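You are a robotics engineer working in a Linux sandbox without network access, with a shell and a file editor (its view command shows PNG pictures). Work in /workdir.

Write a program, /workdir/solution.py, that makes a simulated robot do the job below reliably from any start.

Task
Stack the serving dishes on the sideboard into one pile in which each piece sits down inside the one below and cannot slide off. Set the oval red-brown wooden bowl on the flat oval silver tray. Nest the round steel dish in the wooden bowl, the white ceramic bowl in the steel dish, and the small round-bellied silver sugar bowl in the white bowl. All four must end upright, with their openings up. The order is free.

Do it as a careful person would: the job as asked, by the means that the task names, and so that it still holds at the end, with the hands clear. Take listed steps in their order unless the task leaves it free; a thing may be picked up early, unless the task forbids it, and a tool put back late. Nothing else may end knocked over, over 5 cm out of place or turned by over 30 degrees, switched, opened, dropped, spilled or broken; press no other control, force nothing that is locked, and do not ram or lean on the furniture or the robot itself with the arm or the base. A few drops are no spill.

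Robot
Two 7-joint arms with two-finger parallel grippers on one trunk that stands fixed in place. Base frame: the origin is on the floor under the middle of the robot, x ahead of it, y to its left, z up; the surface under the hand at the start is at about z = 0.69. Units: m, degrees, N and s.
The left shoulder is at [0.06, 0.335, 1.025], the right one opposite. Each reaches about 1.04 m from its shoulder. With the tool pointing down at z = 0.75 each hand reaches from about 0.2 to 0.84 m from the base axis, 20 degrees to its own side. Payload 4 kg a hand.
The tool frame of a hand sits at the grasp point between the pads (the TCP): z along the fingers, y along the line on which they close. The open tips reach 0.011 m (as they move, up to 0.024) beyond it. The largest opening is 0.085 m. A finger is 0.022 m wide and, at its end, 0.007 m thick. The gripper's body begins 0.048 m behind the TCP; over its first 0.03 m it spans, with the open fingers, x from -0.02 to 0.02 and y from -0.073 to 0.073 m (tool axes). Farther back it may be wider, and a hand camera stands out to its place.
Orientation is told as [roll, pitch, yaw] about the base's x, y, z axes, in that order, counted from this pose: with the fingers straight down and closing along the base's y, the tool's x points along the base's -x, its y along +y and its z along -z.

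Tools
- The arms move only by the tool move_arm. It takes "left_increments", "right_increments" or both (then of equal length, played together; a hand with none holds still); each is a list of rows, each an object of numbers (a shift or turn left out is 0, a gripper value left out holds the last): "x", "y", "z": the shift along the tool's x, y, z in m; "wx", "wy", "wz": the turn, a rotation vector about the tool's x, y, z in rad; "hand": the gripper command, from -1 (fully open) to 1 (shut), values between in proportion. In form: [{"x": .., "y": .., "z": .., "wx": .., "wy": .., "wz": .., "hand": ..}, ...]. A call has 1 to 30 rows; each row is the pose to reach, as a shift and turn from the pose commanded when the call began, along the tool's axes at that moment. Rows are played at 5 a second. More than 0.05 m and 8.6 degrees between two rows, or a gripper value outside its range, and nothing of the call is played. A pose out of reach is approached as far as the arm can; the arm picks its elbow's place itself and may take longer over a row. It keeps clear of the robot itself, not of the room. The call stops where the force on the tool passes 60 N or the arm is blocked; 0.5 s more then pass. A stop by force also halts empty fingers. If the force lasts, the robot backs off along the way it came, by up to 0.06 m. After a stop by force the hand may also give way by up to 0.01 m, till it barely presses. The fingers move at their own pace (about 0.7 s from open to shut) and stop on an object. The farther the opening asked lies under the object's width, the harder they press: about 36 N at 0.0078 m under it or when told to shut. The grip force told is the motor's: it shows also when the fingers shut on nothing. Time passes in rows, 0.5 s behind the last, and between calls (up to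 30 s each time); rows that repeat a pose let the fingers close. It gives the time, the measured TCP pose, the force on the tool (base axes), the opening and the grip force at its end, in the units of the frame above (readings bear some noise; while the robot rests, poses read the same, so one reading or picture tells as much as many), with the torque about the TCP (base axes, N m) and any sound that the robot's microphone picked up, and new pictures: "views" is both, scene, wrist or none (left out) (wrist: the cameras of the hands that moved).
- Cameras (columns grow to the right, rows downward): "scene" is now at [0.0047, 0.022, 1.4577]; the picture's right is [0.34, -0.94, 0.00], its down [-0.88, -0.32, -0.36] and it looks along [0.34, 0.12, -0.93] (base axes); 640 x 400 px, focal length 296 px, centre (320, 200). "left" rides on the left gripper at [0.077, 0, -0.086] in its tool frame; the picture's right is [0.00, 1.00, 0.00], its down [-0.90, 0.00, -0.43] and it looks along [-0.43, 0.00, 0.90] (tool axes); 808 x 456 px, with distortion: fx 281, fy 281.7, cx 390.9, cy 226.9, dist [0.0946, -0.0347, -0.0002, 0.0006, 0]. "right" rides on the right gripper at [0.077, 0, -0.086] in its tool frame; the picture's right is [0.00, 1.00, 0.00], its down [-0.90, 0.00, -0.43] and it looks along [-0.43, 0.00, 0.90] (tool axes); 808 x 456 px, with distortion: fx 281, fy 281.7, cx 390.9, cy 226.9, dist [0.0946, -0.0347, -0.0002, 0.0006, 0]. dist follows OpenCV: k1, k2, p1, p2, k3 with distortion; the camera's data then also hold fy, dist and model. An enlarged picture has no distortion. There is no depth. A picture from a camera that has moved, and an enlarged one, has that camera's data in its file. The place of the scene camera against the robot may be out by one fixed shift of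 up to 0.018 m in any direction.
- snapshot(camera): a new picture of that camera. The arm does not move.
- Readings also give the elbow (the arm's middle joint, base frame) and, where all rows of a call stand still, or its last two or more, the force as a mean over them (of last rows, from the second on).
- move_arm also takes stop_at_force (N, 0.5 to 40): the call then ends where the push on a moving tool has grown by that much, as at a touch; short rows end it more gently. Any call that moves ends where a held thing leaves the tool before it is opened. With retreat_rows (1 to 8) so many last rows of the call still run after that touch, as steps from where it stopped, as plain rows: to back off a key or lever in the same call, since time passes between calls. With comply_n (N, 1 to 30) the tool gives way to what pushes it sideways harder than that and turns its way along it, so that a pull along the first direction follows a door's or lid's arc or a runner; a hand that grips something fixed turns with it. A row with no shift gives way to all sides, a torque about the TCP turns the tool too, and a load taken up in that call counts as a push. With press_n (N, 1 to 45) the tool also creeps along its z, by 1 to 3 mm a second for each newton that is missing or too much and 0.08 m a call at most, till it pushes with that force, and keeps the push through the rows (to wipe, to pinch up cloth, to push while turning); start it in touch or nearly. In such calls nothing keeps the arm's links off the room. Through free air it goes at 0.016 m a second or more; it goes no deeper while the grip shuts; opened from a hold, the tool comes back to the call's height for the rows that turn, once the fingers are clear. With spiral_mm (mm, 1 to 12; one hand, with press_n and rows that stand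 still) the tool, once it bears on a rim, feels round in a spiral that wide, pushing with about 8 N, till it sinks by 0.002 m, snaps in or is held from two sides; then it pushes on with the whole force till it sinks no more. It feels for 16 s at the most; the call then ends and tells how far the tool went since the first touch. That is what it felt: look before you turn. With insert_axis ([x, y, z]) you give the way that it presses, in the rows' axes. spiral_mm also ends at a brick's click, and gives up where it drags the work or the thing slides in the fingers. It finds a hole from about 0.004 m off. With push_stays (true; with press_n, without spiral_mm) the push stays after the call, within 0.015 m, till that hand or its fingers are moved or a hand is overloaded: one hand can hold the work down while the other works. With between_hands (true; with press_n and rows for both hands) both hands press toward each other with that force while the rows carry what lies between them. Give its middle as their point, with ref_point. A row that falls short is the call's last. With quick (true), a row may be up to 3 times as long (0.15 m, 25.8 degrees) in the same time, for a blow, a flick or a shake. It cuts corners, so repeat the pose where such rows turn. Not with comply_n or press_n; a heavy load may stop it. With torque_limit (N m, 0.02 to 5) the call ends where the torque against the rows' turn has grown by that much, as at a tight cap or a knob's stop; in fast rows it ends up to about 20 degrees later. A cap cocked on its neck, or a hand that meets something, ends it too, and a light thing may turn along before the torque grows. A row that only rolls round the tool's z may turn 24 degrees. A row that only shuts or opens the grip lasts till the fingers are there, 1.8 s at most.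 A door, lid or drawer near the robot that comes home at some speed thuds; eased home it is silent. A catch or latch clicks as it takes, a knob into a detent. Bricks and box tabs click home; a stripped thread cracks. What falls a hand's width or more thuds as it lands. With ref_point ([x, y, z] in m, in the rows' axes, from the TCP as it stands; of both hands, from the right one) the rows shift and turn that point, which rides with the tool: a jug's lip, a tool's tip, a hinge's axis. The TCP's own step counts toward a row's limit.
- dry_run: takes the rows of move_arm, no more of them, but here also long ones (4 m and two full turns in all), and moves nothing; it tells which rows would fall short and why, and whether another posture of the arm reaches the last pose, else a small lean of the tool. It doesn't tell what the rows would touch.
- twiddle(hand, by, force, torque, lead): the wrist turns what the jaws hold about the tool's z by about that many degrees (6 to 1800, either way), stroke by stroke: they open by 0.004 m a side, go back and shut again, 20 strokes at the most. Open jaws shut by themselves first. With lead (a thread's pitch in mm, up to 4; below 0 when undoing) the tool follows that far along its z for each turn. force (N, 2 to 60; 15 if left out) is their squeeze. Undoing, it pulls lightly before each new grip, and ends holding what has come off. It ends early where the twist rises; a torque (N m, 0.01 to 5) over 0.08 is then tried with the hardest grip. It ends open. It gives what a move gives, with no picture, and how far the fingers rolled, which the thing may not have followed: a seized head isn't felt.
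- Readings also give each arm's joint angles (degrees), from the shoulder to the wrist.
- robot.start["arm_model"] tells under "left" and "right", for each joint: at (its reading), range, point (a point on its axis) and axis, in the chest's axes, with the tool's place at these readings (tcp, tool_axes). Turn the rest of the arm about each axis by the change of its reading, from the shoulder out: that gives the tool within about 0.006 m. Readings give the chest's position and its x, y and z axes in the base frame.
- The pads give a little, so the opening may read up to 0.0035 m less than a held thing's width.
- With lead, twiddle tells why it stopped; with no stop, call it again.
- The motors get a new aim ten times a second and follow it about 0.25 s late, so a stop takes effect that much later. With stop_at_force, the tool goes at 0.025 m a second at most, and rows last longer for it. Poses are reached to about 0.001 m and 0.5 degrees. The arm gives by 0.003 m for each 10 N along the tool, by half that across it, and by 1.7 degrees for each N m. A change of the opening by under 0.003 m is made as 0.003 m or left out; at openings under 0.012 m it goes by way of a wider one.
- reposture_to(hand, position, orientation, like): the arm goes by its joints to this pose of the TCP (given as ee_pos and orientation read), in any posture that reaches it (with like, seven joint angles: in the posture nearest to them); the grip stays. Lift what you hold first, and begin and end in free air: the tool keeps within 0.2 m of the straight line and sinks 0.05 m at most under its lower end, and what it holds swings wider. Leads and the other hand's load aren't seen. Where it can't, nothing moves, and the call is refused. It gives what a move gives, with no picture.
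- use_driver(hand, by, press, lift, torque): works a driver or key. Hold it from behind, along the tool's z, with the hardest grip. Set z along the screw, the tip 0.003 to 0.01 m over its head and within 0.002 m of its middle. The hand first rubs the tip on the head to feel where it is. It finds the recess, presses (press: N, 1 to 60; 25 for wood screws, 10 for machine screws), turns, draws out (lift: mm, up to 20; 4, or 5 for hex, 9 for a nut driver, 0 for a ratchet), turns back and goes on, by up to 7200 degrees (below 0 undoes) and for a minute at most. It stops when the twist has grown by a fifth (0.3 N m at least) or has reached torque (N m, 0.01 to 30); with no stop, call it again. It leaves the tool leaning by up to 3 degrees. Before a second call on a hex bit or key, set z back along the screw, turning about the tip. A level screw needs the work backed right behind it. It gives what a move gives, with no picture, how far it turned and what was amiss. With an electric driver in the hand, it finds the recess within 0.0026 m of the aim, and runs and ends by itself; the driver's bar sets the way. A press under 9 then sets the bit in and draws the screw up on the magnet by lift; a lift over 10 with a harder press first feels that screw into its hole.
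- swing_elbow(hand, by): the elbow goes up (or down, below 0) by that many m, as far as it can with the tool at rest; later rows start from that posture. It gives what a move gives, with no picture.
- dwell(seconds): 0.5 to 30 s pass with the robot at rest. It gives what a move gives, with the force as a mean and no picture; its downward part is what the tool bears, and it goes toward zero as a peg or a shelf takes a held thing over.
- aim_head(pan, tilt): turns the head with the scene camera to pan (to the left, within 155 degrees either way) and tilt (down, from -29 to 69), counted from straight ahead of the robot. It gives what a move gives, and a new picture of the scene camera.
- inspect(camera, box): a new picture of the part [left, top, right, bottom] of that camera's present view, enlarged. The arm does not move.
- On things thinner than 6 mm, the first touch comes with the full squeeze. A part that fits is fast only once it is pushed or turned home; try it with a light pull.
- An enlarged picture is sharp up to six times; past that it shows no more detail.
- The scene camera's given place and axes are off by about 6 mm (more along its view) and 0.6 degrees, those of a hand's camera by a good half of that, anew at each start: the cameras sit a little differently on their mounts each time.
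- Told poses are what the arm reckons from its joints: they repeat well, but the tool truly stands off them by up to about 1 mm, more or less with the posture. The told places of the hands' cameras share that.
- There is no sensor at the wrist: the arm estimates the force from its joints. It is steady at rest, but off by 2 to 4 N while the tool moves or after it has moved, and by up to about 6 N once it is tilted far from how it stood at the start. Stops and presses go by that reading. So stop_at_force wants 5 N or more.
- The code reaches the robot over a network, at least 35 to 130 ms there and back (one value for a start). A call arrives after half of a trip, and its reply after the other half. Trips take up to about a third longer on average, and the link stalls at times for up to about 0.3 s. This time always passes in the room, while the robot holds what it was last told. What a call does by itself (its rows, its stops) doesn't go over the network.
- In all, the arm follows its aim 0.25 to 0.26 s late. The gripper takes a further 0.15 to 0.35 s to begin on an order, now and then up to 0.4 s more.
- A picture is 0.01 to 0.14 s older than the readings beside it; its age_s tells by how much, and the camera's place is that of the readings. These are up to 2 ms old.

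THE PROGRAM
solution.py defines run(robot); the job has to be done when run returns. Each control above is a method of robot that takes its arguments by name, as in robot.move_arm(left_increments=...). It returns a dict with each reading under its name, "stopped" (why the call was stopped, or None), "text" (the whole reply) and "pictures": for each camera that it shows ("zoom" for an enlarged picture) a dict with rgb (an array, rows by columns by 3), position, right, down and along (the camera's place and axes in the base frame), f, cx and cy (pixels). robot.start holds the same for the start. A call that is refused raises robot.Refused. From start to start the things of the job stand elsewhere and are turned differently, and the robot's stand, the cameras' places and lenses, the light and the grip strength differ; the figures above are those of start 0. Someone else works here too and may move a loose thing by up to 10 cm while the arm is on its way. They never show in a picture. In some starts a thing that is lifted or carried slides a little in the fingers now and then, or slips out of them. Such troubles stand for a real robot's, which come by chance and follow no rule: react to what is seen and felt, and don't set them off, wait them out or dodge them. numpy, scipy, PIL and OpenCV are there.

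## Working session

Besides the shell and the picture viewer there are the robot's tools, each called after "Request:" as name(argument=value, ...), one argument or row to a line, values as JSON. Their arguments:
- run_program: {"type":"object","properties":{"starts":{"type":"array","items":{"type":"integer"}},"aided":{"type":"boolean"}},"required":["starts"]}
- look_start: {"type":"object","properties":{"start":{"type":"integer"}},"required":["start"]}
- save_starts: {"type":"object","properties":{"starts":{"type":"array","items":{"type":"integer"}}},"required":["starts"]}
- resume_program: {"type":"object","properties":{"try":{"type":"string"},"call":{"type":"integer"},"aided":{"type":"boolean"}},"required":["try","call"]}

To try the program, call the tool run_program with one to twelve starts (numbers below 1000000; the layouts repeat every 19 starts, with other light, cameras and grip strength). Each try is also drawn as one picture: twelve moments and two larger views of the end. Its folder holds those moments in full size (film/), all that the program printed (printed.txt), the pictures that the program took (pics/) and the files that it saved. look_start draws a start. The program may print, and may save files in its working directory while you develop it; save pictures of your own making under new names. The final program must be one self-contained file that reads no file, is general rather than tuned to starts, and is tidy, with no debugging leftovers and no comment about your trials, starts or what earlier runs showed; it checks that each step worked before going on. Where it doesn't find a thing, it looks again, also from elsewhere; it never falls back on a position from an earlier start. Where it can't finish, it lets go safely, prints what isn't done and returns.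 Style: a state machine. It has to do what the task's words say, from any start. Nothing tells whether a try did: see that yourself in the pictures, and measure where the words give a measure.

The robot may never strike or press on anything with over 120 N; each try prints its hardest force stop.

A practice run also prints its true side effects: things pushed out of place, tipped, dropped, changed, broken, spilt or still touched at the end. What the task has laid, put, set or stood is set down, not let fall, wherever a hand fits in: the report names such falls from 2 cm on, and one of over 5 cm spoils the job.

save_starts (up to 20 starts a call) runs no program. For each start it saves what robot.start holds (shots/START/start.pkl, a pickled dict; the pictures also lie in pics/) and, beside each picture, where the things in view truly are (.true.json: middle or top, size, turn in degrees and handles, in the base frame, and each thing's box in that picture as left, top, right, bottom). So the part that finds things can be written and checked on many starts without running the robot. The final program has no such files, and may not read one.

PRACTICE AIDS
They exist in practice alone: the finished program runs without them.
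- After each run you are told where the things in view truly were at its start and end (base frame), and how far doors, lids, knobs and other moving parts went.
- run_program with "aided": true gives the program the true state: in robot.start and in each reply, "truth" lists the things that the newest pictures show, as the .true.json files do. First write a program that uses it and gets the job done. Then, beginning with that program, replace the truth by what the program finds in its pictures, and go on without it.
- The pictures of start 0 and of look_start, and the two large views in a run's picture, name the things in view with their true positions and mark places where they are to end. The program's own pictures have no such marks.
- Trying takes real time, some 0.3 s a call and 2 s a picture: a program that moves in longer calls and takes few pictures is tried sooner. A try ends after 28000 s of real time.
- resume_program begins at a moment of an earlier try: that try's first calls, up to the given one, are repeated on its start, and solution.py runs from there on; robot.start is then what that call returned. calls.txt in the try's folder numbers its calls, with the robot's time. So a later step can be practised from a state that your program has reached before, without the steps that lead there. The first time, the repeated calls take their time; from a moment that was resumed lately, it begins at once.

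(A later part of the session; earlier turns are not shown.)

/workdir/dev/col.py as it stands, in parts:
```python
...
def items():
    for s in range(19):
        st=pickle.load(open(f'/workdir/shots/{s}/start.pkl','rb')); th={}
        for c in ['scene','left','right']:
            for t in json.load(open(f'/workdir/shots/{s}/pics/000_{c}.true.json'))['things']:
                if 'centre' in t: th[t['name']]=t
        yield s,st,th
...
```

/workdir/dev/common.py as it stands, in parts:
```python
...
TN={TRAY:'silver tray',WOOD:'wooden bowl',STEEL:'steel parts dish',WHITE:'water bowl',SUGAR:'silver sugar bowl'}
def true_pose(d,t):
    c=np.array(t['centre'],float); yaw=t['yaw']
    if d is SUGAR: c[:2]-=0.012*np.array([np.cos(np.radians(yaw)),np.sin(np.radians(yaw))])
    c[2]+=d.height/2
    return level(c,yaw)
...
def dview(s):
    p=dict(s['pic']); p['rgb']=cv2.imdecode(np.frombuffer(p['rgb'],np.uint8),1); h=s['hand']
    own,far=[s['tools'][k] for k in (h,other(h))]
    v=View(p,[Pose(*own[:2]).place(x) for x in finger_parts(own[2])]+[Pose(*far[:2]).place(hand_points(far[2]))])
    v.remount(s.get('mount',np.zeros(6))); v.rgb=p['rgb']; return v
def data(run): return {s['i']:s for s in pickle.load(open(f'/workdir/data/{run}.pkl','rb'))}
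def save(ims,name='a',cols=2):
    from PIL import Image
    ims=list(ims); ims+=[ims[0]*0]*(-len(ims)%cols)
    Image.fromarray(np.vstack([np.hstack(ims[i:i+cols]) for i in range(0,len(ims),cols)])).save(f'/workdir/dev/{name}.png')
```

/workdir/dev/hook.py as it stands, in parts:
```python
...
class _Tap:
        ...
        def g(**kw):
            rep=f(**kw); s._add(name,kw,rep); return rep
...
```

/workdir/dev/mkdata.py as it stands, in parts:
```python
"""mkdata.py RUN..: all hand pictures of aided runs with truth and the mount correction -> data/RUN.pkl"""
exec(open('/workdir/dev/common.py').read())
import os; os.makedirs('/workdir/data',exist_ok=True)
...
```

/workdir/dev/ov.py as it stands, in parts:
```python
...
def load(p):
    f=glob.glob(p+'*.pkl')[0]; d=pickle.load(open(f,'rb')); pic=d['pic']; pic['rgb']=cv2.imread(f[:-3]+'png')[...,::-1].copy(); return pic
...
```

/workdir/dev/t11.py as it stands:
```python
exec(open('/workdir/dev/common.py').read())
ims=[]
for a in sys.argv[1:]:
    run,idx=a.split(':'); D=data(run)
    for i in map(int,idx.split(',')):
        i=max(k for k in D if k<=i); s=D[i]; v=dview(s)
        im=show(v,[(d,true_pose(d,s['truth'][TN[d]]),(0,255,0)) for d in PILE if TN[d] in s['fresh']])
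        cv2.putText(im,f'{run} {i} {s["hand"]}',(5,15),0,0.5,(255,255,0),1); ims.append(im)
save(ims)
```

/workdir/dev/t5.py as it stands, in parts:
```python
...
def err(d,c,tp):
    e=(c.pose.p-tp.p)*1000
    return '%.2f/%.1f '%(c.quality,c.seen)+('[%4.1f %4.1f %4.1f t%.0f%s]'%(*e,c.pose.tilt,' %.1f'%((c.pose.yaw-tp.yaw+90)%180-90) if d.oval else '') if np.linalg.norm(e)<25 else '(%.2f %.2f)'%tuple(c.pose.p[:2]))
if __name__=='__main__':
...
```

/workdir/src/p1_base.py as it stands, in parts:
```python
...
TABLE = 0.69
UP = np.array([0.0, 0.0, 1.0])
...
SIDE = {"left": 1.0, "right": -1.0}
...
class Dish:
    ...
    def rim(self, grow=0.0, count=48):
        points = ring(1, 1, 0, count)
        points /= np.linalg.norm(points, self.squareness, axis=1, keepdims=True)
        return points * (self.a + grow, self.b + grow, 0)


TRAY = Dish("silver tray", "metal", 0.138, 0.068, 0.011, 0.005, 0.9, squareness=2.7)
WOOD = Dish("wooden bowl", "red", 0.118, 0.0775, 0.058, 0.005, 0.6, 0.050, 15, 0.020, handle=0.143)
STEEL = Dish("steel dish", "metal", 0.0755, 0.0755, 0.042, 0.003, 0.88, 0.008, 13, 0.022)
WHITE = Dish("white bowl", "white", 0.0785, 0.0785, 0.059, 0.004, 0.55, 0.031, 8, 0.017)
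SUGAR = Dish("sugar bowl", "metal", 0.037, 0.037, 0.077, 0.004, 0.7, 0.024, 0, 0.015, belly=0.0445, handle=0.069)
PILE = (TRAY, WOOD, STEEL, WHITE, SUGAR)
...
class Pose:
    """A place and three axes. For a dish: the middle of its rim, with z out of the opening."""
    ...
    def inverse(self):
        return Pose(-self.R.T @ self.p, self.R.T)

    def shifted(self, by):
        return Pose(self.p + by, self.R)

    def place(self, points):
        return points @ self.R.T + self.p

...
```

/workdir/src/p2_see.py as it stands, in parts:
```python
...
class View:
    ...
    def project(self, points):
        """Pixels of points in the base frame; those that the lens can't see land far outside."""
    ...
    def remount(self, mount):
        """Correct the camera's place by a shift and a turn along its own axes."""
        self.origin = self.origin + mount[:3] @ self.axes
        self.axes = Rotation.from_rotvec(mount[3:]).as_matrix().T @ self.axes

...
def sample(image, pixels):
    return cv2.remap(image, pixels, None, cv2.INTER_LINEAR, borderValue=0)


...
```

View /workdir/dev/a.png

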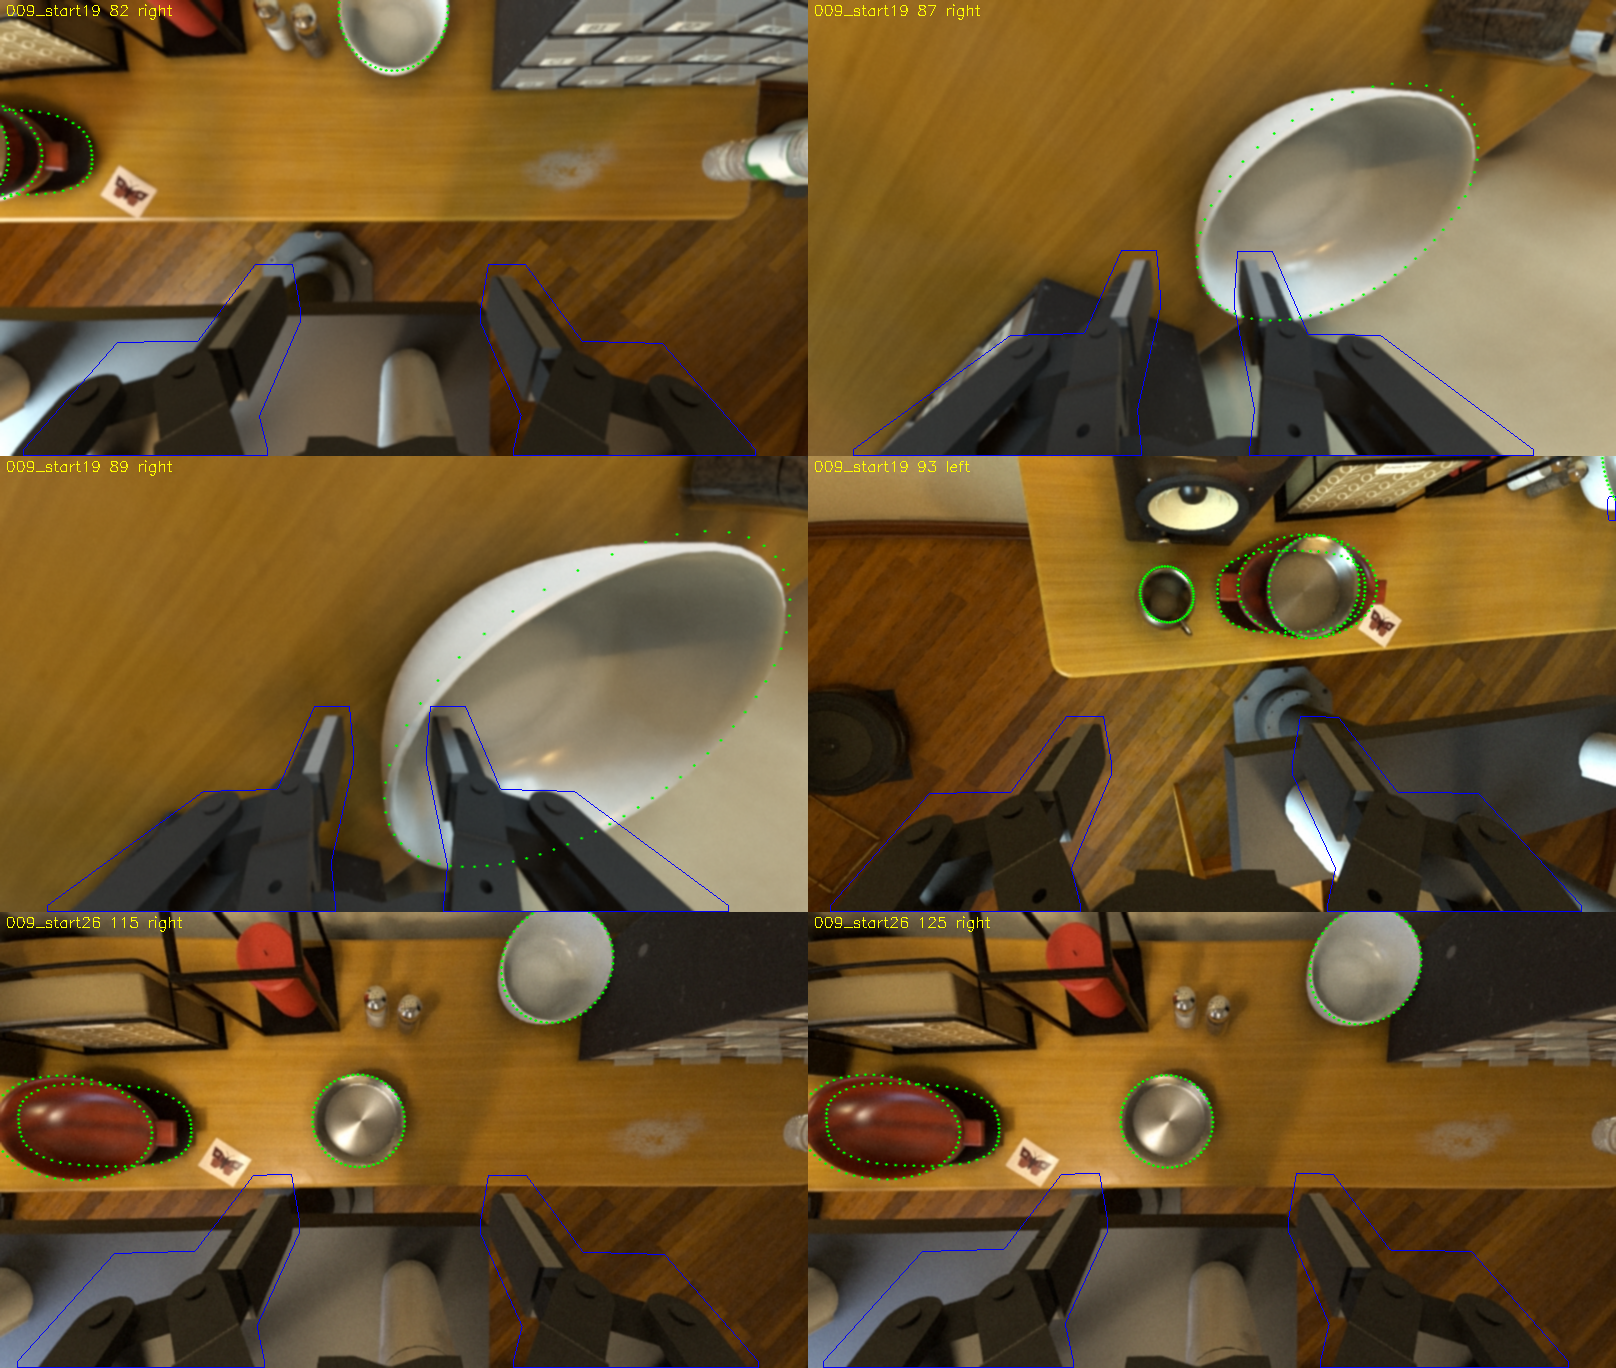

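```bash
cd /workdir && cut -c1-250 /tmp/19.txt | sed -n 37,48p; cut -c1-220 /tmp/37.txt | grep -v SURVEY | head -120
```

```text
140 284s REACH   sugar q1.24/1.0 e[2 5 -1] t24/0 | sugar q0.94/0.9 e[-0 4 1] t26/0
142 288s GRIP    w 0.0728 F [-0.4, -0.7, -0.7]
145 294s CARRY   HELD q1.11/0.7 e[-1 4 1] t24/6 (1.06 1.11 1.11 1.01) | white q1.01/0.9 e[2 2 -4] t0/6 | white FALSE q0.95/1.2 @0.45,0.40 | white FALSE q0.89/1.0 @0.43,0.35 | white q1.03/1.0 e[2 -2 -4] t0/6 | white FALSE q1.12/0.9 @0.43,0.36
147 294s CARRY   HELD q0.79/1.3 e[2 11 -12] t30/21 (0.36 0.60 0.70 0.79) | white q1.11/1.5 e[1 3 -4] t0/6 | white FALSE q0.86/0.9 @0.45,0.40 | white q1.14/1.5 e[1 3 -4] t0/6
      !! call 148 stopped in row 20 (left hand): the force on the tool changed by as much as was asked; the commanded pose now l
149 303s LOWER   w 0.0728 F [2.1, -1.3, -1.8]
151 303s CARRY   HELD q0.76/1.2 e[2 11 -11] t26/21 (0.31 0.55 0.65 0.76) | white q1.11/1.5 e[1 3 -4] t0/6 | white FALSE q0.90/0.9 @0.44,0.40 | white q1.14/1.5 e[1 3 -4] t0/6 | white q0.58/1.5 e[-16 -13 -4] t0/6
      !! call 152 stopped in row 20 (left hand): the force on the tool changed by as much as was asked; the commanded pose now l
153 311s LOWER   w 0.0728 F [0.0, 0.3, -3.8]
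155 311s CARRY   HELD q0.78/1.3 e[2 12 -12] t31/21 (0.26 0.59 0.66 0.78) | white q1.08/1.5 e[1 4 -4] t0/6 | white FALSE q0.93/0.9 @0.44,0.40 | white q1.09/1.5 e[2 4 -4] t0/6
      !! call 156 stopped in row 20 (left hand): the force on the tool changed by as much as was asked; the commanded pose now l
157 320s LOWER   w 0.0728 F [-0.5, 0.7, -2.0]
== 009_start37
 24  55s SWEEP   sugar q1.30/4.0 e[3 -1 -1] t0/0 | sugar q1.30/4.0 e[4 -2 -1] t0/0 | white q1.44/4.7 e[-2 1 0] t0/0 | white FALSE q0.92/4.6 @0.40,-0.54 | steel q1.55/5.4 e[-2 -1 0] t0/0 | woode q1.39/6.5 e[-1 -0 0] t0/0 
 26  83s CHOOSE  right wooden bowl->silver tray yaw -99->-95
 31  94s REACH   woode q1.62/0.7 e[0 -2 0] t0/0 y0 | woode q1.41/0.6 e[0 -1 0] t0/0 y-1
 33  97s GRIP    w 0.0048 F [1.0, 0.3, -2.4]
 36 102s CARRY   HELD q1.38/1.1 e[-1 -2 -5] t6/4 y-0 (1.29 1.38 1.38 1.34) | tray q1.62/1.0 e[1 3 1] t0/0 y-1
 39 105s CARRY   HELD q1.44/1.1 e[0 -1 -2] t2/2 y-1 (1.42 1.44 1.44 1.43) | tray q1.39/1.1 e[1 4 1] t0/0 y-2
 41 105s CARRY   HELD q1.48/1.2 e[-0 4 1] t3/1 y2 (1.32 1.48 1.45 1.44) | tray q0.99/0.5 e[1 12 1] t0/0 y-2 | tray q0.83/0.7 e[25 1 1] t0/0 y18 | silve FALSE q0.89/0.9 @0.20,0.32 | silve FALSE q0.89/0.8 @0.20,0.28
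 43 110s LOWER   w 0.0048 F [-0.6, -0.5, -2.3]
 45 110s CARRY   HELD q1.48/1.2 e[1 4 -1] t1/1 y3 (1.46 1.44 1.45 1.48) | tray q1.07/0.5 e[-1 -1 1] t0/0 y0 | tray q0.73/0.7 e[26 1 1] t0/0 y18 | silve FALSE q0.87/0.9 @0.21,0.33 | silve FALSE q0.89/0.8 @0.20,0.28 | tray
 47 114s LOWER   w 0.0048 F [-0.8, -0.6, -2.1]
 49 114s CARRY   HELD q1.52/1.2 e[2 1 -5] t2/1 y0 (1.43 1.46 1.48 1.52) | tray q1.04/0.5 e[-0 -1 1] t0/0 y1 | tray q0.96/0.6 e[-4 14 1] t0/0 y-11 | silve FALSE q0.86/0.9 @0.21,0.33 | tray q0.67/0.8 e[29 3 1] t0/0 y22
 50 119s LOWER   w 0.0048 F [1.5, 1.3, -1.1]
 61 140s CHOOSE  right steel dish->wooden bowl yaw -135->-188
 66 150s REACH   steel q1.37/0.9 e[-3 0 0] t0/0 | steel q1.08/0.8 e[-6 1 0] t0/0
 68 153s GRIP    w 0.0035 F [0.1, -0.9, -3.4]
 71 159s CARRY   HELD q1.39/1.3 e[-2 1 -5] t5/8 (1.26 1.32 1.33 1.39) | woode q1.43/1.0 e[0 1 -3] t0/0 y1
 74 163s CARRY   HELD q1.40/1.5 e[-5 3 -1] t2/3 (1.29 1.33 1.35 1.40) | woode q1.44/1.0 e[0 1 -3] t0/0 y1
 77 167s CARRY   HELD q1.44/1.5 e[-1 0 -1] t3/2 (1.35 1.40 1.43 1.44) | woode q1.32/1.5 e[-1 2 -3] t0/0 y0
 79 167s CARRY   HELD q1.43/1.5 e[-0 1 1] t2/1 (1.36 1.39 1.40 1.43) | woode q1.14/0.9 e[-1 1 -3] t0/0 y-3 | woode q1.11/0.9 e[-1 1 -3] t0/0 y-3
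 80 174s LOWER   w 0.0035 F [-0.8, -1.3, 4.8]
 91 197s CHOOSE  left steel dish->None yaw 173->173
 96 206s REACH   steel q1.41/0.9 e[-1 -2 0] t0/2 | steel q1.37/0.8 e[0 -3 0] t0/2
 98 210s GRIP    w 0.0029 F [-1.0, -0.6, -2.5]
101 213s CARRY   HELD q1.62/0.7 e[-1 1 -4] t7/7 (1.16 1.59 1.62 1.61)
104 217s CARRY   HELD q1.62/0.6 e[0 8 -10] t3/1 (1.57 1.57 1.57 1.62)
106 217s CARRY   HELD q1.69/0.7 e[-1 4 -6] t2/3 (1.58 1.60 1.63 1.69)
107 222s LOWER   w 0.0029 F [-0.8, -0.4, -2.9]
118 241s CHOOSE  right steel dish->wooden bowl yaw -7->-4
124 255s REACH   steel q1.63/0.9 e[-1 -1 0] t0/0 | steel q1.45/0.8 e[-0 2 0] t0/0
126 259s GRIP    w 0.0029 F [0.8, 1.0, -3.2]
129 262s CARRY   HELD q1.53/1.5 e[0 0 -1] t6/7 (1.51 1.52 1.53 1.51) | woode q1.31/1.2 e[1 1 -3] t0/0 y0
132 266s CARRY   HELD q1.52/1.5 e[-0 1 -0] t0/1 (1.48 1.50 1.52 1.52) | woode q1.42/1.6 e[-0 1 0] t0/0 y-0
134 266s CARRY   HELD q1.52/1.5 e[1 1 -1] t1/1 (1.48 1.52 1.52 1.52) | woode q1.18/0.9 e[0 -0 -3] t0/0 y1
135 272s LOWER   w 0.0029 F [-1.2, 0.7, 0.6]
147 299s CHOOSE  left steel dish->None yaw 175->175
152 308s REACH   steel q1.39/0.9 e[-1 -3 -1] t0/0 | steel q1.32/0.8 e[1 -0 -1] t0/0
      ** moved wooden bowl [0.345, 0.283, 0.722] -> [0.345, 0.276, 0.722] yaw -95.0 -95.0 tilt 0 call 153
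154 312s GRIP    w 0.0029 F [-0.6, -0.2, -2.5]
157 315s CARRY   HELD q1.56/0.7 e[-1 2 -5] t6/7 (1.31 1.42 1.43 1.56)
160 319s CARRY   HELD q1.64/0.6 e[-1 3 -5] t0/1 (1.61 1.63 1.64 1.62)
162 319s CARRY   HELD q1.72/0.6 e[-1 1 -4] t0/1 (1.71 1.72 1.72 1.72)
163 324s LOWER   w 0.0029 F [-1.2, -1.1, -2.2]
174 343s CHOOSE  right steel dish->wooden bowl yaw -5->-5
180 358s REACH   steel q1.61/0.9 e[-1 -1 0] t0/0 | steel q1.51/0.8 e[-0 -1 0] t0/0
182 361s GRIP    w 0.0029 F [1.2, 0.0, -1.3]
185 364s CARRY   HELD q1.52/1.5 e[1 1 -1] t6/7 (1.51 1.52 1.52 1.52) | woode q1.36/1.3 e[-0 2 -3] t0/0 y-0
188 368s CARRY   HELD q1.51/1.5 e[-1 2 -1] t0/1 (1.48 1.50 1.50 1.51) | woode q1.50/1.4 e[-0 1 0] t0/0 y-0
190 368s CARRY   HELD q1.49/1.5 e[0 1 -1] t0/1 (1.45 1.49 1.49 1.49) | woode q1.18/0.9 e[0 0 -3] t0/0 y0
191 373s LOWER   w 0.0029 F [-0.2, -0.3, 1.1]
203 400s CHOOSE  left steel dish->None yaw 175->175
208 410s REACH   steel q1.39/0.9 e[-0 -4 -1] t0/1 | steel q1.32/0.8 e[2 0 -1] t0/1
      ** moved wooden bowl [0.346, 0.276, 0.722] -> [0.344, 0.27, 0.722] yaw -96.0 -95.0 tilt 0 call 209
210 414s GRIP    w 0.0029 F [0.4, -0.7, -2.4]
213 419s CARRY   HELD q1.55/0.7 e[-1 -1 -2] t7/8 (1.49 1.55 1.55 1.55)
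215 419s CARRY   HELD q1.71/0.6 e[-1 2 -5] t1/0 (1.71 1.71 1.71 1.71)
216 424s LOWER   w 0.0029 F [-0.1, -1.0, -3.0]
227 443s CHOOSE  left steel dish->wooden bowl yaw 175->174
232 454s REACH   steel q1.16/0.9 e[-1 -3 0] t0/0 | steel q1.14/0.8 e[-2 -6 0] t0/0
234 458s GRIP    w 0.0029 F [-0.6, 0.2, -3.8]
237 462s CARRY   HELD q1.77/0.6 e[-2 1 -4] t7/7 (1.69 1.76 1.77 1.77) | woode q1.20/0.4 e[1 1 -3] t0/0 y0 | woode q1.20/0.4 e[1 2 -3] t0/0 y-0
240 466s CARRY   HELD q1.66/0.6 e[-1 4 -5] t0/0 (1.61 1.65 1.66 1.66) | woode q1.44/0.5 e[-2 -3 -3] t0/0 y-1
242 466s CARRY   HELD q1.68/0.6 e[-1 1 -4] t0/1 (1.67 1.68 1.68 1.68) | woode q1.00/1.0 e[-1 1 -3] t0/0 y-1 | woode q1.04/0.9 e[-5 -0 -3] t0/0 y6
243 472s LOWER   w 0.0029 F [-0.8, -1.2, -1.8]
274 540s SWEEP   sugar q1.32/4.0 e[3 -1 -1] t0/0 | white q1.45/4.7 e[-3 0 0] t0/0 | steel q1.48/5.4 e[1 -0 0] t0/1 | woode q0.93/4.8 e[1 -0 -3] t0/0 y1 | woode q0.93/4.8 e[1 0 -3] t0/0 y1 | tray q0.56/3.7 e[13 -3 1] t0/0
276 556s CHOOSE  right steel dish->None yaw -8->-8
      !! call 281 stopped in row 14 (right hand): the force on the tool changed by as much as was asked; the commanded pose now 
The fingers met something at the steel dish.
281 570s REACH   steel q1.50/0.9 e[0 -0 0] t0/1
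292 594s CHOOSE  left steel dish->None yaw 172->172
      !! call 296 stopped in row 14 (left hand): the force on the tool changed by as much as was asked; the commanded pose now l
The fingers met something at the steel dish.
296 602s REACH   steel q1.29/0.9 e[-1 -3 0] t0/0
306 622s CHOOSE  right steel dish->None yaw -8->-8
312 637s REACH   steel q1.56/0.9 e[-0 -1 0] t0/1 | steel q1.31/0.8 e[-0 0 -1] t0/1
314 640s GRIP    w 0.0029 F [-0.5, -1.2, -3.8]
317 646s CARRY   HELD q1.55/1.5 e[1 1 -1] t6/7 (1.55 1.55 1.55 1.55)
319 646s CARRY   HELD q1.56/1.5 e[0 2 -1] t1/1 (1.31 1.54 1.56 1.56)
320 651s LOWER   w 0.0029 F [1.2, 0.1, 2.5]
332 678s CHOOSE  right wooden bowl->silver tray yaw -96->-86
337 689s REACH   woode q1.61/0.8 e[0 -2 0] t0/0 y0 | woode q1.48/0.6 e[1 -1 0] t0/0 y-1
339 693s GRIP    w 0.0048 F [0.1, 0.7, -0.3]
342 695s CARRY   HELD q1.40/1.1 e[0 -1 -2] t4/4 y-0 (1.38 1.40 1.40 1.40) | tray q1.21/0.6 e[-0 -0 1] t0/0 y-1
345 697s CARRY   HELD q1.42/1.1 e[1 -1 -2] t1/1 y1 (1.41 1.41 1.42 1.41) | tray q1.27/0.6 e[-0 -0 1] t0/0 y-1
The wooden bowl can't be carried on.
348 698s CARRY   HELD q1.47/1.1 e[2 -1 -3] t0/1 y-1 (1.40 1.41 1.47 1.47) | tray q1.22/0.6 e[-0 0 1] t0/0 y-1
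351 700s CARRY   HELD q1.48/1.1 e[1 -0 -2] t1/1 y-1 (1.45 1.48 1.47 1.47)
354 706s CARRY   HELD q1.45/1.1 e[2 0 -2] t0/1 y-1 (1.45 1.45 1.45 1.43)
357 710s CARRY   HELD q1.37/1.1 e[1 -1 -3] t0/1 y-1 (1.37 1.36 1.37 1.36)
The wooden bowl can't be carried on.
360 712s CARRY   HELD q1.50/0.9 e[3 1 -4] t3/1 y-2 (1.36 1.42 1.50 1.47)
361 714s LOWER   w 0.0048 F [-0.2, 0.4, -2.2]
372 736s CHOOSE  right wooden bowl->silver tray yaw -90->86
377 747s REACH   woode q1.47/0.7 e[-4 -1 -7] t14/17 y-2 | woode q1.27/0.6 e[-8 -1 -7] t15/17 y2
379 751s GRIP    w 0.0048 F [0.3, -0.5, -2.3]
382 757s CARRY   HELD q1.31/1.1 e[-3 -7 -10] t14/17 y8 (1.17 1.20 1.25 1.31) | tray q1.56/1.0 e[1 3 1] t0/0 y0
385 765s CARRY   HELD q1.36/0.9 e[5 -6 -4] t1/4 y8 (1.32 1.36 1.36 1.36) | tray q1.41/1.4 e[0 1 1] t0/0 y-0
388 768s CARRY   HELD q1.26/0.6 e[12 0 1] t4/5 y6 (1.17 1.18 1.17 1.26) | tray q1.29/1.2 e[2 0 1] t0/0 y2
The wooden bowl can't be carried on.
391 770s CARRY   HELD q1.25/0.7 e[13 3 3] t4/5 y4 (1.23 1.19 1.21 1.25) | tray q1.30/1.2 e[1 1 1] t0/0 y0
394 773s CARRY   HELD q1.24/0.7 e[13 2 4] t4/4 y4 (1.19 1.20 1.24 1.24)
397 778s CARRY   HELD q1.30/0.7 e[10 3 3] t3/3 y3 (1.16 1.17 1.21 1.30)
400 782s CARRY   HELD q1.16/0.9 e[-2 -3 -4] t3/1 y1 (1.02 0.95 0.97 1.16)
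402 782s CARRY   HELD q1.23/0.8 e[3 -1 -2] t1/4 y2 (1.19 1.18 1.18 1.23)
403 786s LOWER   w 0.0048 F [1.6, 1.5, 2.7]
415 810s CHOOSE  right wooden bowl->silver tray yaw -190->-94
420 820s REACH   woode q1.58/0.8 e[-2 -2 0] t0/0 y0 | woode q1.45/0.6 e[-5 -2 0] t0/0 y-1
422 823s GRIP    w 0.0048 F [0.8, 0.9, -3.2]
425 829s CARRY   HELD q1.39/0.8 e[-3 -1 -0] t4/4 y0 (1.39 1.37 1.19 1.13) | tray q1.58/1.0 e[0 2 1] t0/0 y-0
428 833s CARRY   HELD q1.33/0.8 e[-2 -2 -1] t0/0 y1 (1.32 1.33 1.24 1.25) | tray q1.42/1.4 e[1 -0 1] t0/0 y2
431 839s CARRY   HELD q1.52/0.4 e[-5 -2 -4] t1/1 y-1 (1.40 1.43 1.52 1.31) | tray q1.41/0.9 e[1 1 1] t0/0 y1
434 842s CARRY   HELD q1.36/1.1 e[5 -2 -8] t5/0 y1 (1.27 1.29 1.33 1.36) | tray q1.35/0.6 e[-1 -2 1] t0/0 y-1
436 842s CARRY   HELD q1.39/1.1 e[4 1 -8] t1/4 y0 (1.36 1.39 1.32 1.38) | tray q1.16/0.6 e[-0 0 1] t0/0 y-0
437 847s LOWER   w 0.0048 F [0.8, -0.2, 1.6]
448 868s CHOOSE  right steel dish->wooden bowl yaw -0->-5
454 883s REACH   steel q1.45/0.9 e[0 -1 0] t0/0 | steel q1.43/0.8 e[1 -1 0] t0/0
456 887s GRIP    w 0.0044 F [0.6, -0.6, -1.2]
459 890s CARRY   HELD q1.53/1.5 e[0 3 -1] t7/7 (1.49 1.52 1.53 1.53) | woode q1.28/1.2 e[0 2 -3] t0/0 y-0
462 894s CARRY   HELD q1.46/1.5 e[-0 2 -1] t0/0 (1.42 1.42 1.42 1.46) | woode q1.36/1.6 e[3 0 -3] t0/0 y1
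464 894s CARRY   HELD q1.53/1.5 e[0 1 -1] t1/1 (1.41 1.52 1.53 1.53) | woode q1.15/0.9 e[1 -0 -3] t0/0 y0 | woode q1.13/0.9 e[1 -0 -3] t0/0 y1
```

```bash
cd /workdir && cat > dev/calls.py <<'E'
import pickle,sys,numpy as np
log=pickle.load(open(f'/workdir/runs/{sys.argv[1]}/log.pkl','rb')); a,b=int(sys.argv[2]),int(sys.argv[3]); name=sys.argv[4] if len(sys.argv)>4 else None
for i in range(a,min(b+1,len(log))):
    n,kw,rep=log[i]; h=next((k.split('_')[0] for k in kw if k.endswith('increments')),None)
    s=f'{i} {n} {h or kw.get("camera") or ""}'
    if n=='move_arm': s+=' %d rows t%.1f pos%s ori%s F%s w%.4f gf%s %s'%(len(kw[h+'_increments']),rep['t'],np.round(rep[h+'_ee_pos'],3).tolist(),np.round(rep[h+'_orientation']).tolist(),rep[h+'_wrist_force'],rep[h+'_grip_width'],rep[h+'_grip_force'],(rep['stopped'] or '')[:60])+(' SOUND '+str(rep['sound']) if rep.get('sound') else '')
    for t in rep.get('truth') or []:
        if name and t['name']==name and 'centre' in t: s+=' | %s yaw %s tilt %s'%(t['centre'],t.get('yaw'),t.get('tilt'))
    print(s)
E
python3 dev/calls.py 009_start19 115 130 'silver sugar bowl'; python3 dev/t11.py 009_start19:118,120,123,124
```

```text
115 move_arm left 3 rows t233.9 pos[0.31, 0.3, 1.09] ori[0.0, 20.0, 180.0] F[0.2, 1.7, -0.7] w0.0852 gf0.1  | [0.415, 0.549, 0.729] yaw -150.0 tilt 0
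116 move_arm left 30 rows t240.5 pos[0.424, 0.554, 0.838] ori[0.0, 0.0, 49.0] F[-0.1, 0.5, -0.6] w0.0852 gf0.1  | [0.415, 0.549, 0.729] yaw -150.0 tilt 0
117 move_arm left 2 rows t241.6 pos[0.424, 0.553, 0.829] ori[0.0, 0.0, 49.0] F[0.2, -0.5, -0.5] w0.0852 gf0.1  | [0.415, 0.549, 0.729] yaw -150.0 tilt 0
118 snapshot left | [0.415, 0.549, 0.729] yaw -150.0 tilt 0
119 move_arm left 16 rows t245.8 pos[0.424, 0.555, 0.769] ori[-0.0, 0.0, 49.0] F[1.2, -0.4, -1.7] w0.0852 gf0.0  | [0.415, 0.549, 0.729] yaw -150.0 tilt 0
120 snapshot left | [0.415, 0.549, 0.729] yaw -150.0 tilt 0
121 move_arm left 3 rows t247.9 pos[0.424, 0.555, 0.77] ori[-0.0, 0.0, 49.0] F[1.5, -1.0, -1.4] w0.0740 gf43.1  | [0.414, 0.549, 0.729] yaw -150.0 tilt 0
122 move_arm left 4 rows t249.5 pos[0.424, 0.555, 0.799] ori[-0.0, -0.0, 49.0] F[0.6, -1.5, -0.4] w0.0632 gf0.2 stopped in row 4 (left hand): the held thing left the tool;  | [0.415, 0.553, 0.73] yaw -153.0 tilt 4
123 snapshot left | [0.419, 0.554, 0.731] yaw -152.0 tilt 1
124 snapshot right | [0.418, 0.553, 0.729] yaw -152.0 tilt 2
125 move_arm left 8 rows t253.8 pos[0.404, 0.515, 0.878] ori[-1.0, 15.0, 49.0] F[-0.8, 1.2, -1.4] w0.0000 gf34.4  | [0.419, 0.554, 0.729] yaw -152.0 tilt 0
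126 move_arm left 3 rows t256.0 pos[0.404, 0.515, 0.878] ori[-1.0, 15.0, 49.0] F[-0.8, 1.2, -1.4] w0.0848 gf0.0  | [0.419, 0.554, 0.729] yaw -152.0 tilt 0
127 move_arm left 9 rows t258.4 pos[0.417, 0.531, 0.955] ori[-1.0, 15.0, 49.0] F[1.0, 0.0, -1.7] w0.0848 gf0.0  | [0.419, 0.554, 0.729] yaw -152.0 tilt 0
128 snapshot left | [0.419, 0.554, 0.729] yaw -152.0 tilt 0
129 snapshot right | [0.419, 0.554, 0.729] yaw -152.0 tilt 0
130 move_arm left 27 rows t264.9 pos[0.31, 0.299, 1.09] ori[0.0, 20.0, 180.0] F[0.0, 0.9, 0.2] w0.0848 gf0.1  | [0.419, 0.554, 0.729] yaw -152.0 tilt 0
```

View /workdir/dev/a.png

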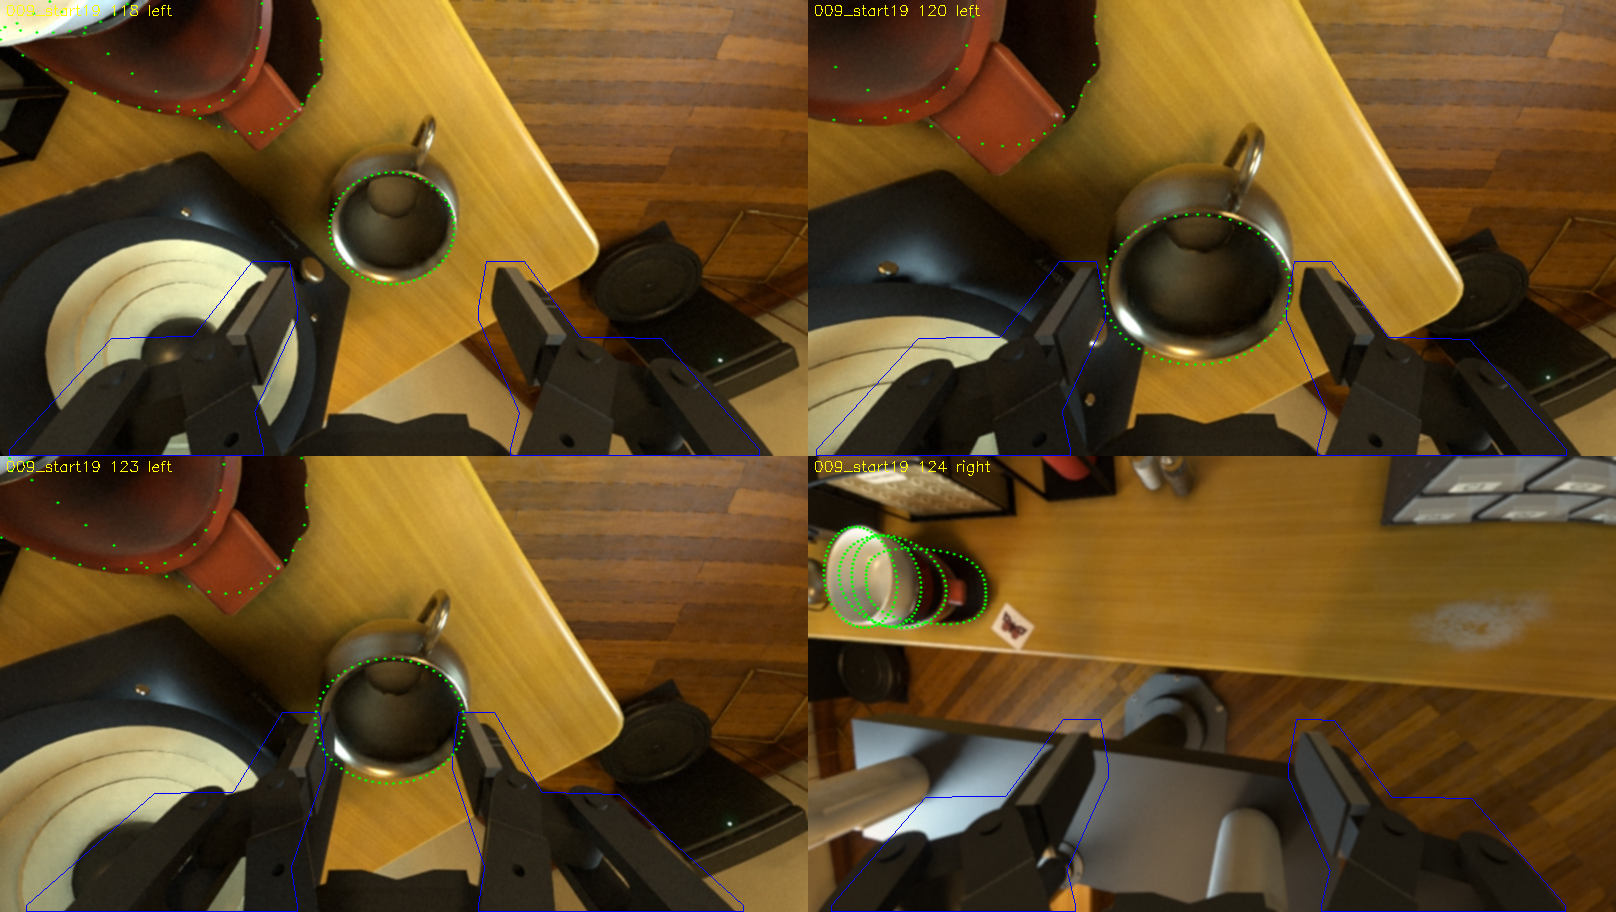

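```bash
cd /workdir && cat > dev/fit1.py <<'E'
exec(open('/workdir/dev/common.py').read())
RUNS=['008_start19','008_start37','009_start37','009_start30','009_start26']
def edge(v,pts,tan,coarse=0):
    px=v.project(pts); dx,dy=np.moveaxis(v.project(pts+0.001*tan)-px,-1,0)
    f=sample(v.edges[coarse],px); c=sample(v.clear,px)
    return (f[...,0]*(dy*dy-dx*dx)-f[...,1]*2*dx*dy)/(dx*dx+dy*dy+1e-9)*c,c
samples={d:[] for d in PILE}
for run in RUNS:
    D=data(run); first={}
    for i,s in D.items():
        use=[]
        for d in PILE:
            t=s['truth'].get(TN[d])
            if TN[d] in s['fresh'] and t['tilt']<1 and abs(t['centre'][2]-TABLE-d.height/2)<0.002:
                if all(np.linalg.norm(np.subtract(t['centre'],s['truth'][TN[e]]['centre'])[:2])>0.15 for e in PILE if e is not d and TN[e] in s['truth']):
                    key=(d,s['hand'],tuple(np.round(s['tools'][s['hand']][0],2)),tuple(np.round(t['centre'],2)))
                    if key not in first: first[key]=1; use.append((d,true_pose(d,t)))
        if use:
            v=dview(s); v.colours=None; v.log=None
            for d,p in use: samples[d].append((v,p,run,s['hand']))
# maps of edge evidence over (radius share, depth): rings, and silhouettes
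import pickle
from PIL import Image
ims=[]
for d in PILE:
    gs=np.arange(-0.03,0.012,0.0005); zs=np.arange(0.004,-d.height-0.001,-0.001)
    ringmap=np.zeros((len(zs),len(gs))); n=0*ringmap
    for v,p,*_ in samples[d]:
        rims=np.array([d.rim(g,48) for g in gs]); tan=np.roll(rims,1,1)-np.roll(rims,-1,1); tan/=np.linalg.norm(tan,axis=2,keepdims=True)
        w=1/np.linalg.norm(v.origin-p.p)
        for k,z in enumerate(zs):
            e,c=edge(v,p.place(rims+z*UP),tan@p.R.T); ringmap[k]+=w*e.sum(1); n[k]+=w*c.sum(1)
    m=ringmap/n; k,j=np.unravel_index(m.argmax(),m.shape); print(d.name,len(samples[d]),'best ring grow %.4f z %.4f score %.2f'%(gs[j],zs[k],m.max()))
    im=cv2.applyColorMap(np.clip(m*400,0,255).astype(np.uint8),cv2.COLORMAP_VIRIDIS)[...,::-1]; im=cv2.resize(im,None,fx=4,fy=8,interpolation=cv2.INTER_NEAREST)
    im=np.ascontiguousarray(np.pad(im,((0,700-im.shape[0]),(0,8),(0,0))))
    cv2.line(im,(60*4+2,0),(60*4+2,700),(255,0,0),1); cv2.line(im,(0,4*8+4),(340,4*8+4),(255,0,0),1); ims.append(im)
save(ims,'a',5)
E
time python3 dev/fit1.py
```

```text
silver tray 92 best ring grow -0.0005 z 0.0010 score 0.56
wooden bowl 69 best ring grow 0.0005 z -0.0050 score 0.48
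steel dish 146 best ring grow 0.0000 z -0.0010 score 0.47
white bowl 206 best ring grow -0.0010 z 0.0020 score 0.49
sugar bowl 227 best ring grow -0.0030 z -0.0100 score 0.45
real	0m39.154s
user	0m36.999s
sys	0m2.228s
```

View /workdir/dev/a.png

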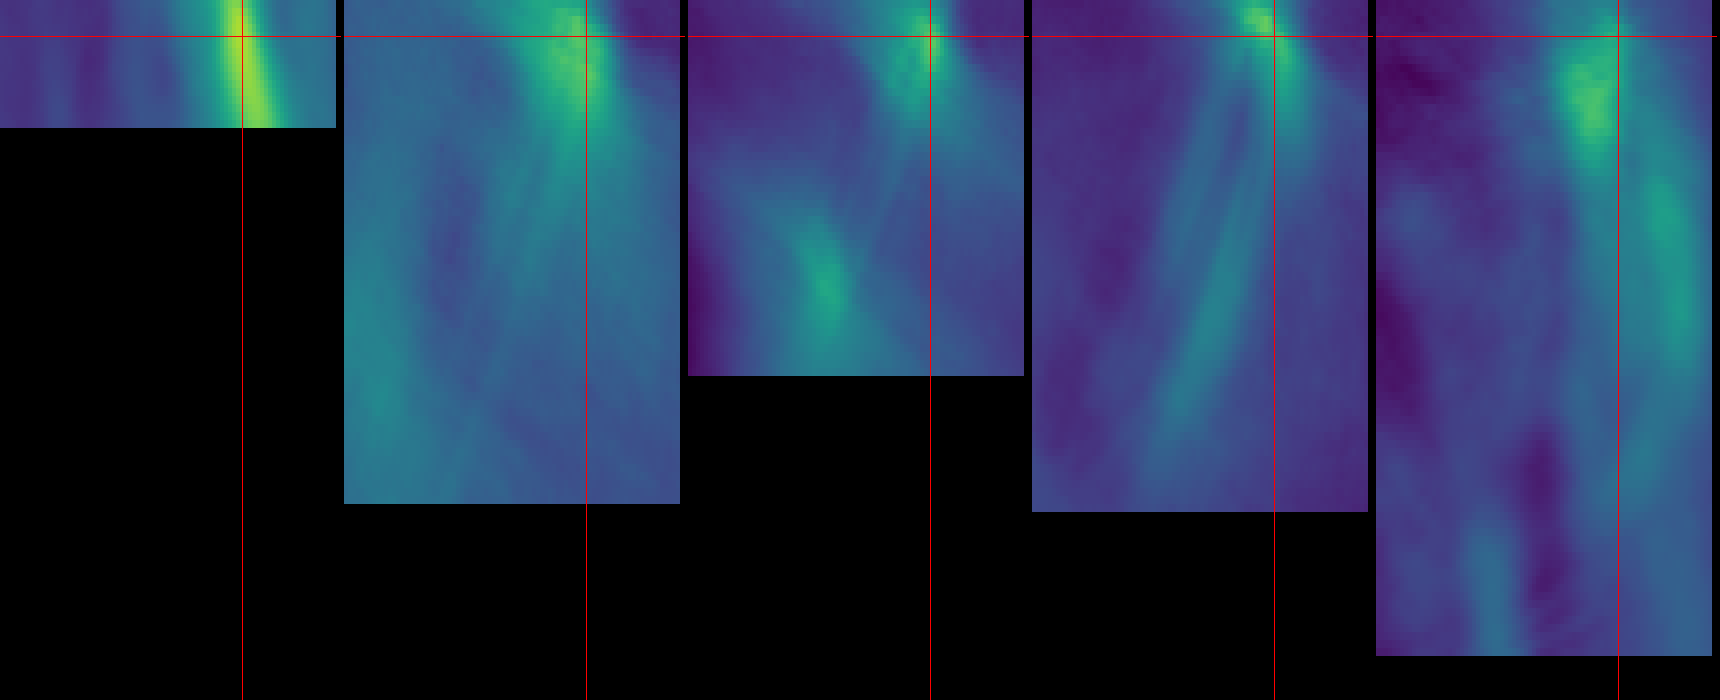

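```bash
cd /workdir && cat > dev/fit2.py <<'E'
exec(open('/workdir/dev/common.py').read())
import copy
from scipy.optimize import minimize
RUNS=['008_start19','009_start37','009_start30','009_start26']
def edge(v,pts,tan,coarse=0):
    px=v.project(pts); dx,dy=np.moveaxis(v.project(pts+0.001*tan)-px,-1,0)
    f=sample(v.edges[coarse],px); c=sample(v.clear,px)
    return (f[...,0]*(dy*dy-dx*dx)-f[...,1]*2*dx*dy)/(dx*dx+dy*dy+1e-9)*c,c
samples=[]
for run in RUNS:
    D=data(run); first={}
    for i,s in D.items():
        use=[]
        for d in PILE:
            t=s['truth'].get(TN[d])
            if TN[d] in s['fresh'] and t['tilt']<1 and abs(t['centre'][2]-TABLE-d.height/2)<0.002:
                if all(np.linalg.norm(np.subtract(t['centre'],s['truth'][TN[e]]['centre'])[:2])>0.15 for e in PILE if e is not d and TN[e] in s['truth']):
                    key=(d,s['hand'],tuple(np.round(s['tools'][s['hand']][0],2)),tuple(np.round(t['centre'],2)))
                    if key not in first: first[key]=1; use.append((d,true_pose(d,t)))
        if use:
            v=dview(s); v.colours=None; v.log=None; v.rgb=None
            for d,p in use:
                if sample(v.clear,v.project(p.place(d.rim()))[None]).mean()>0.4: samples.append((d,v,p,run,s['hand']))
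print(len(samples))
# per dish: grow a, grow b, dz, wall, profile offsets at 5 depths, dx, dy
T5=np.array([0,.1,.25,.45,.7,1.0])
P={TRAY:[0,0,0,.005,0,0,0,0,0],WOOD:[0,0,0,.005,0,-.002,-.007,-.015,-.03],STEEL:[0,0,0,.003,-.002,-.003,-.005,-.008,-.011],WHITE:[0,0,0,.004,0,-.002,-.005,-.011,-.03],SUGAR:[0,0,0,.004,-.002,.004,.0075,.004,-.011]}
P={d:np.array(p+[0,0],float) for d,p in P.items()}
def score(d,v,p,par,coarse=0,parts=False):
    dd=replace(d,a=d.a+par[0],b=d.b+(par[1] if d.oval else par[0])); p=Pose(p.p+par[2]*UP+p.R@[par[9],par[10],0],p.R)
    rim=dd.rim(); tan=np.roll(rim,1,0)-np.roll(rim,-1,0); tan/=np.linalg.norm(tan,axis=1,keepdims=True); n=np.cross(UP,tan); n*=np.sign((n*rim).sum(1))[:,None]
    t=np.linspace(0,1,21); g=np.interp(t,T5,np.r_[0,par[4:9]]); z=-t*d.height
    C=p.inverse().place(v.origin); c=((C-rim)*n).sum(1)
    j=((g[None]-c[:,None])/(C[2]-z[None])).argmax(1)
    sil=rim+n*g[j,None]+UP*z[j,None]
    e,cl=edge(v,p.place(np.array([sil,rim,rim-n*par[3]])),tan@p.R.T,coarse)
    if parts: return e.mean(1),cl.mean()
    return e.mean(1)@[0.8,0.3,0.4]
M={(r,h):np.zeros(6) for r in RUNS for h in SIDE}
def moved(v,m):
    w=copy.copy(v); w.remount(m); return w
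def cem(f,x0,sd,rounds=7,n=60):
    rng=np.random.default_rng(1); x=np.array(x0); sd=np.array(sd,float)
    for r in range(rounds):
        X=x+rng.standard_normal((n,len(x)))*sd; s=np.array([f(a) for a in X]); b=X[np.argsort(-s)[:n//6]]; sd=np.sqrt(((b-x)**2).mean(0))*0.95; x=b.mean(0)
    return x,f(x)
W=lambda v,p: 0.3/np.linalg.norm(v.origin-p.p)
for it in range(3):
    for k in M:
        S=[s for s in samples if s[3:]==k]
        f=lambda m: np.mean([W(v,p)*score(d,moved(v,m),p,P[d]) for d,v,p,*_ in S]); s0=f(np.zeros(6))
        M[k],s1=cem(f,M[k],np.array([.001]*3+[.002]*3)/(1+it*.5)); print(k,len(S),np.round(M[k]*1000,1),'%.2f %.2f'%(s0,s1),flush=True)
    for d in PILE:
        S=[(moved(v,M[(r,h)]),p) for dd,v,p,r,h in samples if dd is d][:70]
        f=lambda par: np.mean([W(v,p)*score(d,v,p,par) for v,p in S]); s0=f(P[d])
        P[d],s1=cem(f,P[d],np.array([.0007,.0007,.0012,.001,.001,.001,.001,.0015,.002,.0007,.0007])/(1+it*.5),8,60); pp=[score(d,v,p,P[d],parts=True) for v,p in S]
        print(d.name,len(S),np.round(P[d]*1000,1),'%.2f %.2f'%(s0,s1),np.round(np.sum([a for a,b in pp],0)/sum(b for a,b in pp),2),flush=True)
pickle.dump(({d.name:p for d,p in P.items()},M),open('dev/fit2.pkl','wb'))
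from PIL import Image
ims=[]
for d in PILE:
    gs=np.arange(-0.03,0.012,0.0005); zs=np.arange(0.004,-d.height-0.001,-0.001)
    ringmap=np.zeros((len(zs),len(gs))); n=0*ringmap
    rims=np.array([d.rim(g,48) for g in gs]); tan=np.roll(rims,1,1)-np.roll(rims,-1,1); tan/=np.linalg.norm(tan,axis=2,keepdims=True)
    for dd,v,p,r,h in samples:
        if dd is not d: continue
        v=moved(v,M[(r,h)]); w=W(v,p)**2; p=p.shifted(p.R@[*P[d][9:],0])
        for k,z in enumerate(zs):
            e,c=edge(v,p.place(rims+z*UP),tan@p.R.T); ringmap[k]+=w*e.sum(1); n[k]+=w*c.sum(1)
    m=ringmap/n
    im=cv2.applyColorMap(np.clip(m*400,0,255).astype(np.uint8),cv2.COLORMAP_VIRIDIS)[...,::-1]; im=cv2.resize(im,None,fx=4,fy=8,interpolation=cv2.INTER_NEAREST)
    im=np.ascontiguousarray(np.pad(im,((0,700-im.shape[0]),(0,8),(0,0))))
    cv2.line(im,(60*4+2,0),(60*4+2,700),(255,0,0),1); cv2.line(im,(0,4*8+4),(340,4*8+4),(255,0,0),1); ims.append(im)
save(ims,'a',5)
E
time python3 dev/fit2.py | tail -14
```

```text
sugar bowl 51 [  0.1   0.6  -0.5   3.2  -1.8   6.3   8.3   0.7 -13.1   0.9  -0.4] 0.51 0.51 [0.45 0.41 0.43]
('008_start19', 'left') 21 [ 0.3 -0.6 -1.5 -1.2 -1.2  2.6] 0.43 0.45
('008_start19', 'right') 24 [-1.  -0.9 -0.9 -0.1  3.5 -4.5] 0.57 0.64
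('009_start37', 'left') 42 [-0.6  2.  -4.3  0.2  0.5 -0.6] 0.35 0.56
('009_start37', 'right') 60 [ 1.2 -0.2  1.3  0.4 -0.7 -0.2] 0.58 0.69
('009_start30', 'left') 18 [ 0.5 -0.7  1.  -0.2 -1.6  1.2] 0.58 0.62
('009_start30', 'right') 27 [ 0.2 -0.9 -4.1 -1.9  1.5 -2.3] 0.47 0.66
('009_start26', 'left') 15 [ 2.7 -0.   0.  -0.3 -4.4 -2.7] 0.46 0.47
('009_start26', 'right') 29 [ 0.8 -2.8 -2.5 -4.9 -1.4  0. ] 0.54 0.71
silver tray 34 [ 0.1  0.3 -1.   0.  -1.  -0.9 -1.3 -4.  -2.2 -0.1  0.3] 0.48 0.48 [0.64 0.64 0.64]
wooden bowl 44 [ -1.   -0.4  -0.2   5.6  -2.1  -2.7 -10.4 -15.  -32.8  -0.5   0.1] 0.53 0.54 [0.55 0.54 0.43]
steel dish 65 [  0.1   0.7   0.3  -0.   -3.2  -4.1  -6.8 -13.8 -16.4   0.4  -0.5] 0.74 0.74 [0.61 0.62 0.62]
white bowl 42 [ -0.1  -0.3   0.1   0.   -1.5  -2.1  -4.9 -11.2 -31.8   0.6   0. ] 0.73 0.74 [0.73 0.62 0.62]
sugar bowl 51 [  0.2   0.8  -0.7   3.3  -1.8   6.2   8.1   0.6 -13.2   1.1  -0.4] 0.52 0.52 [0.46 0.4  0.45]
real	2m51.528s
user	2m50.653s
sys	0m0.984s
```

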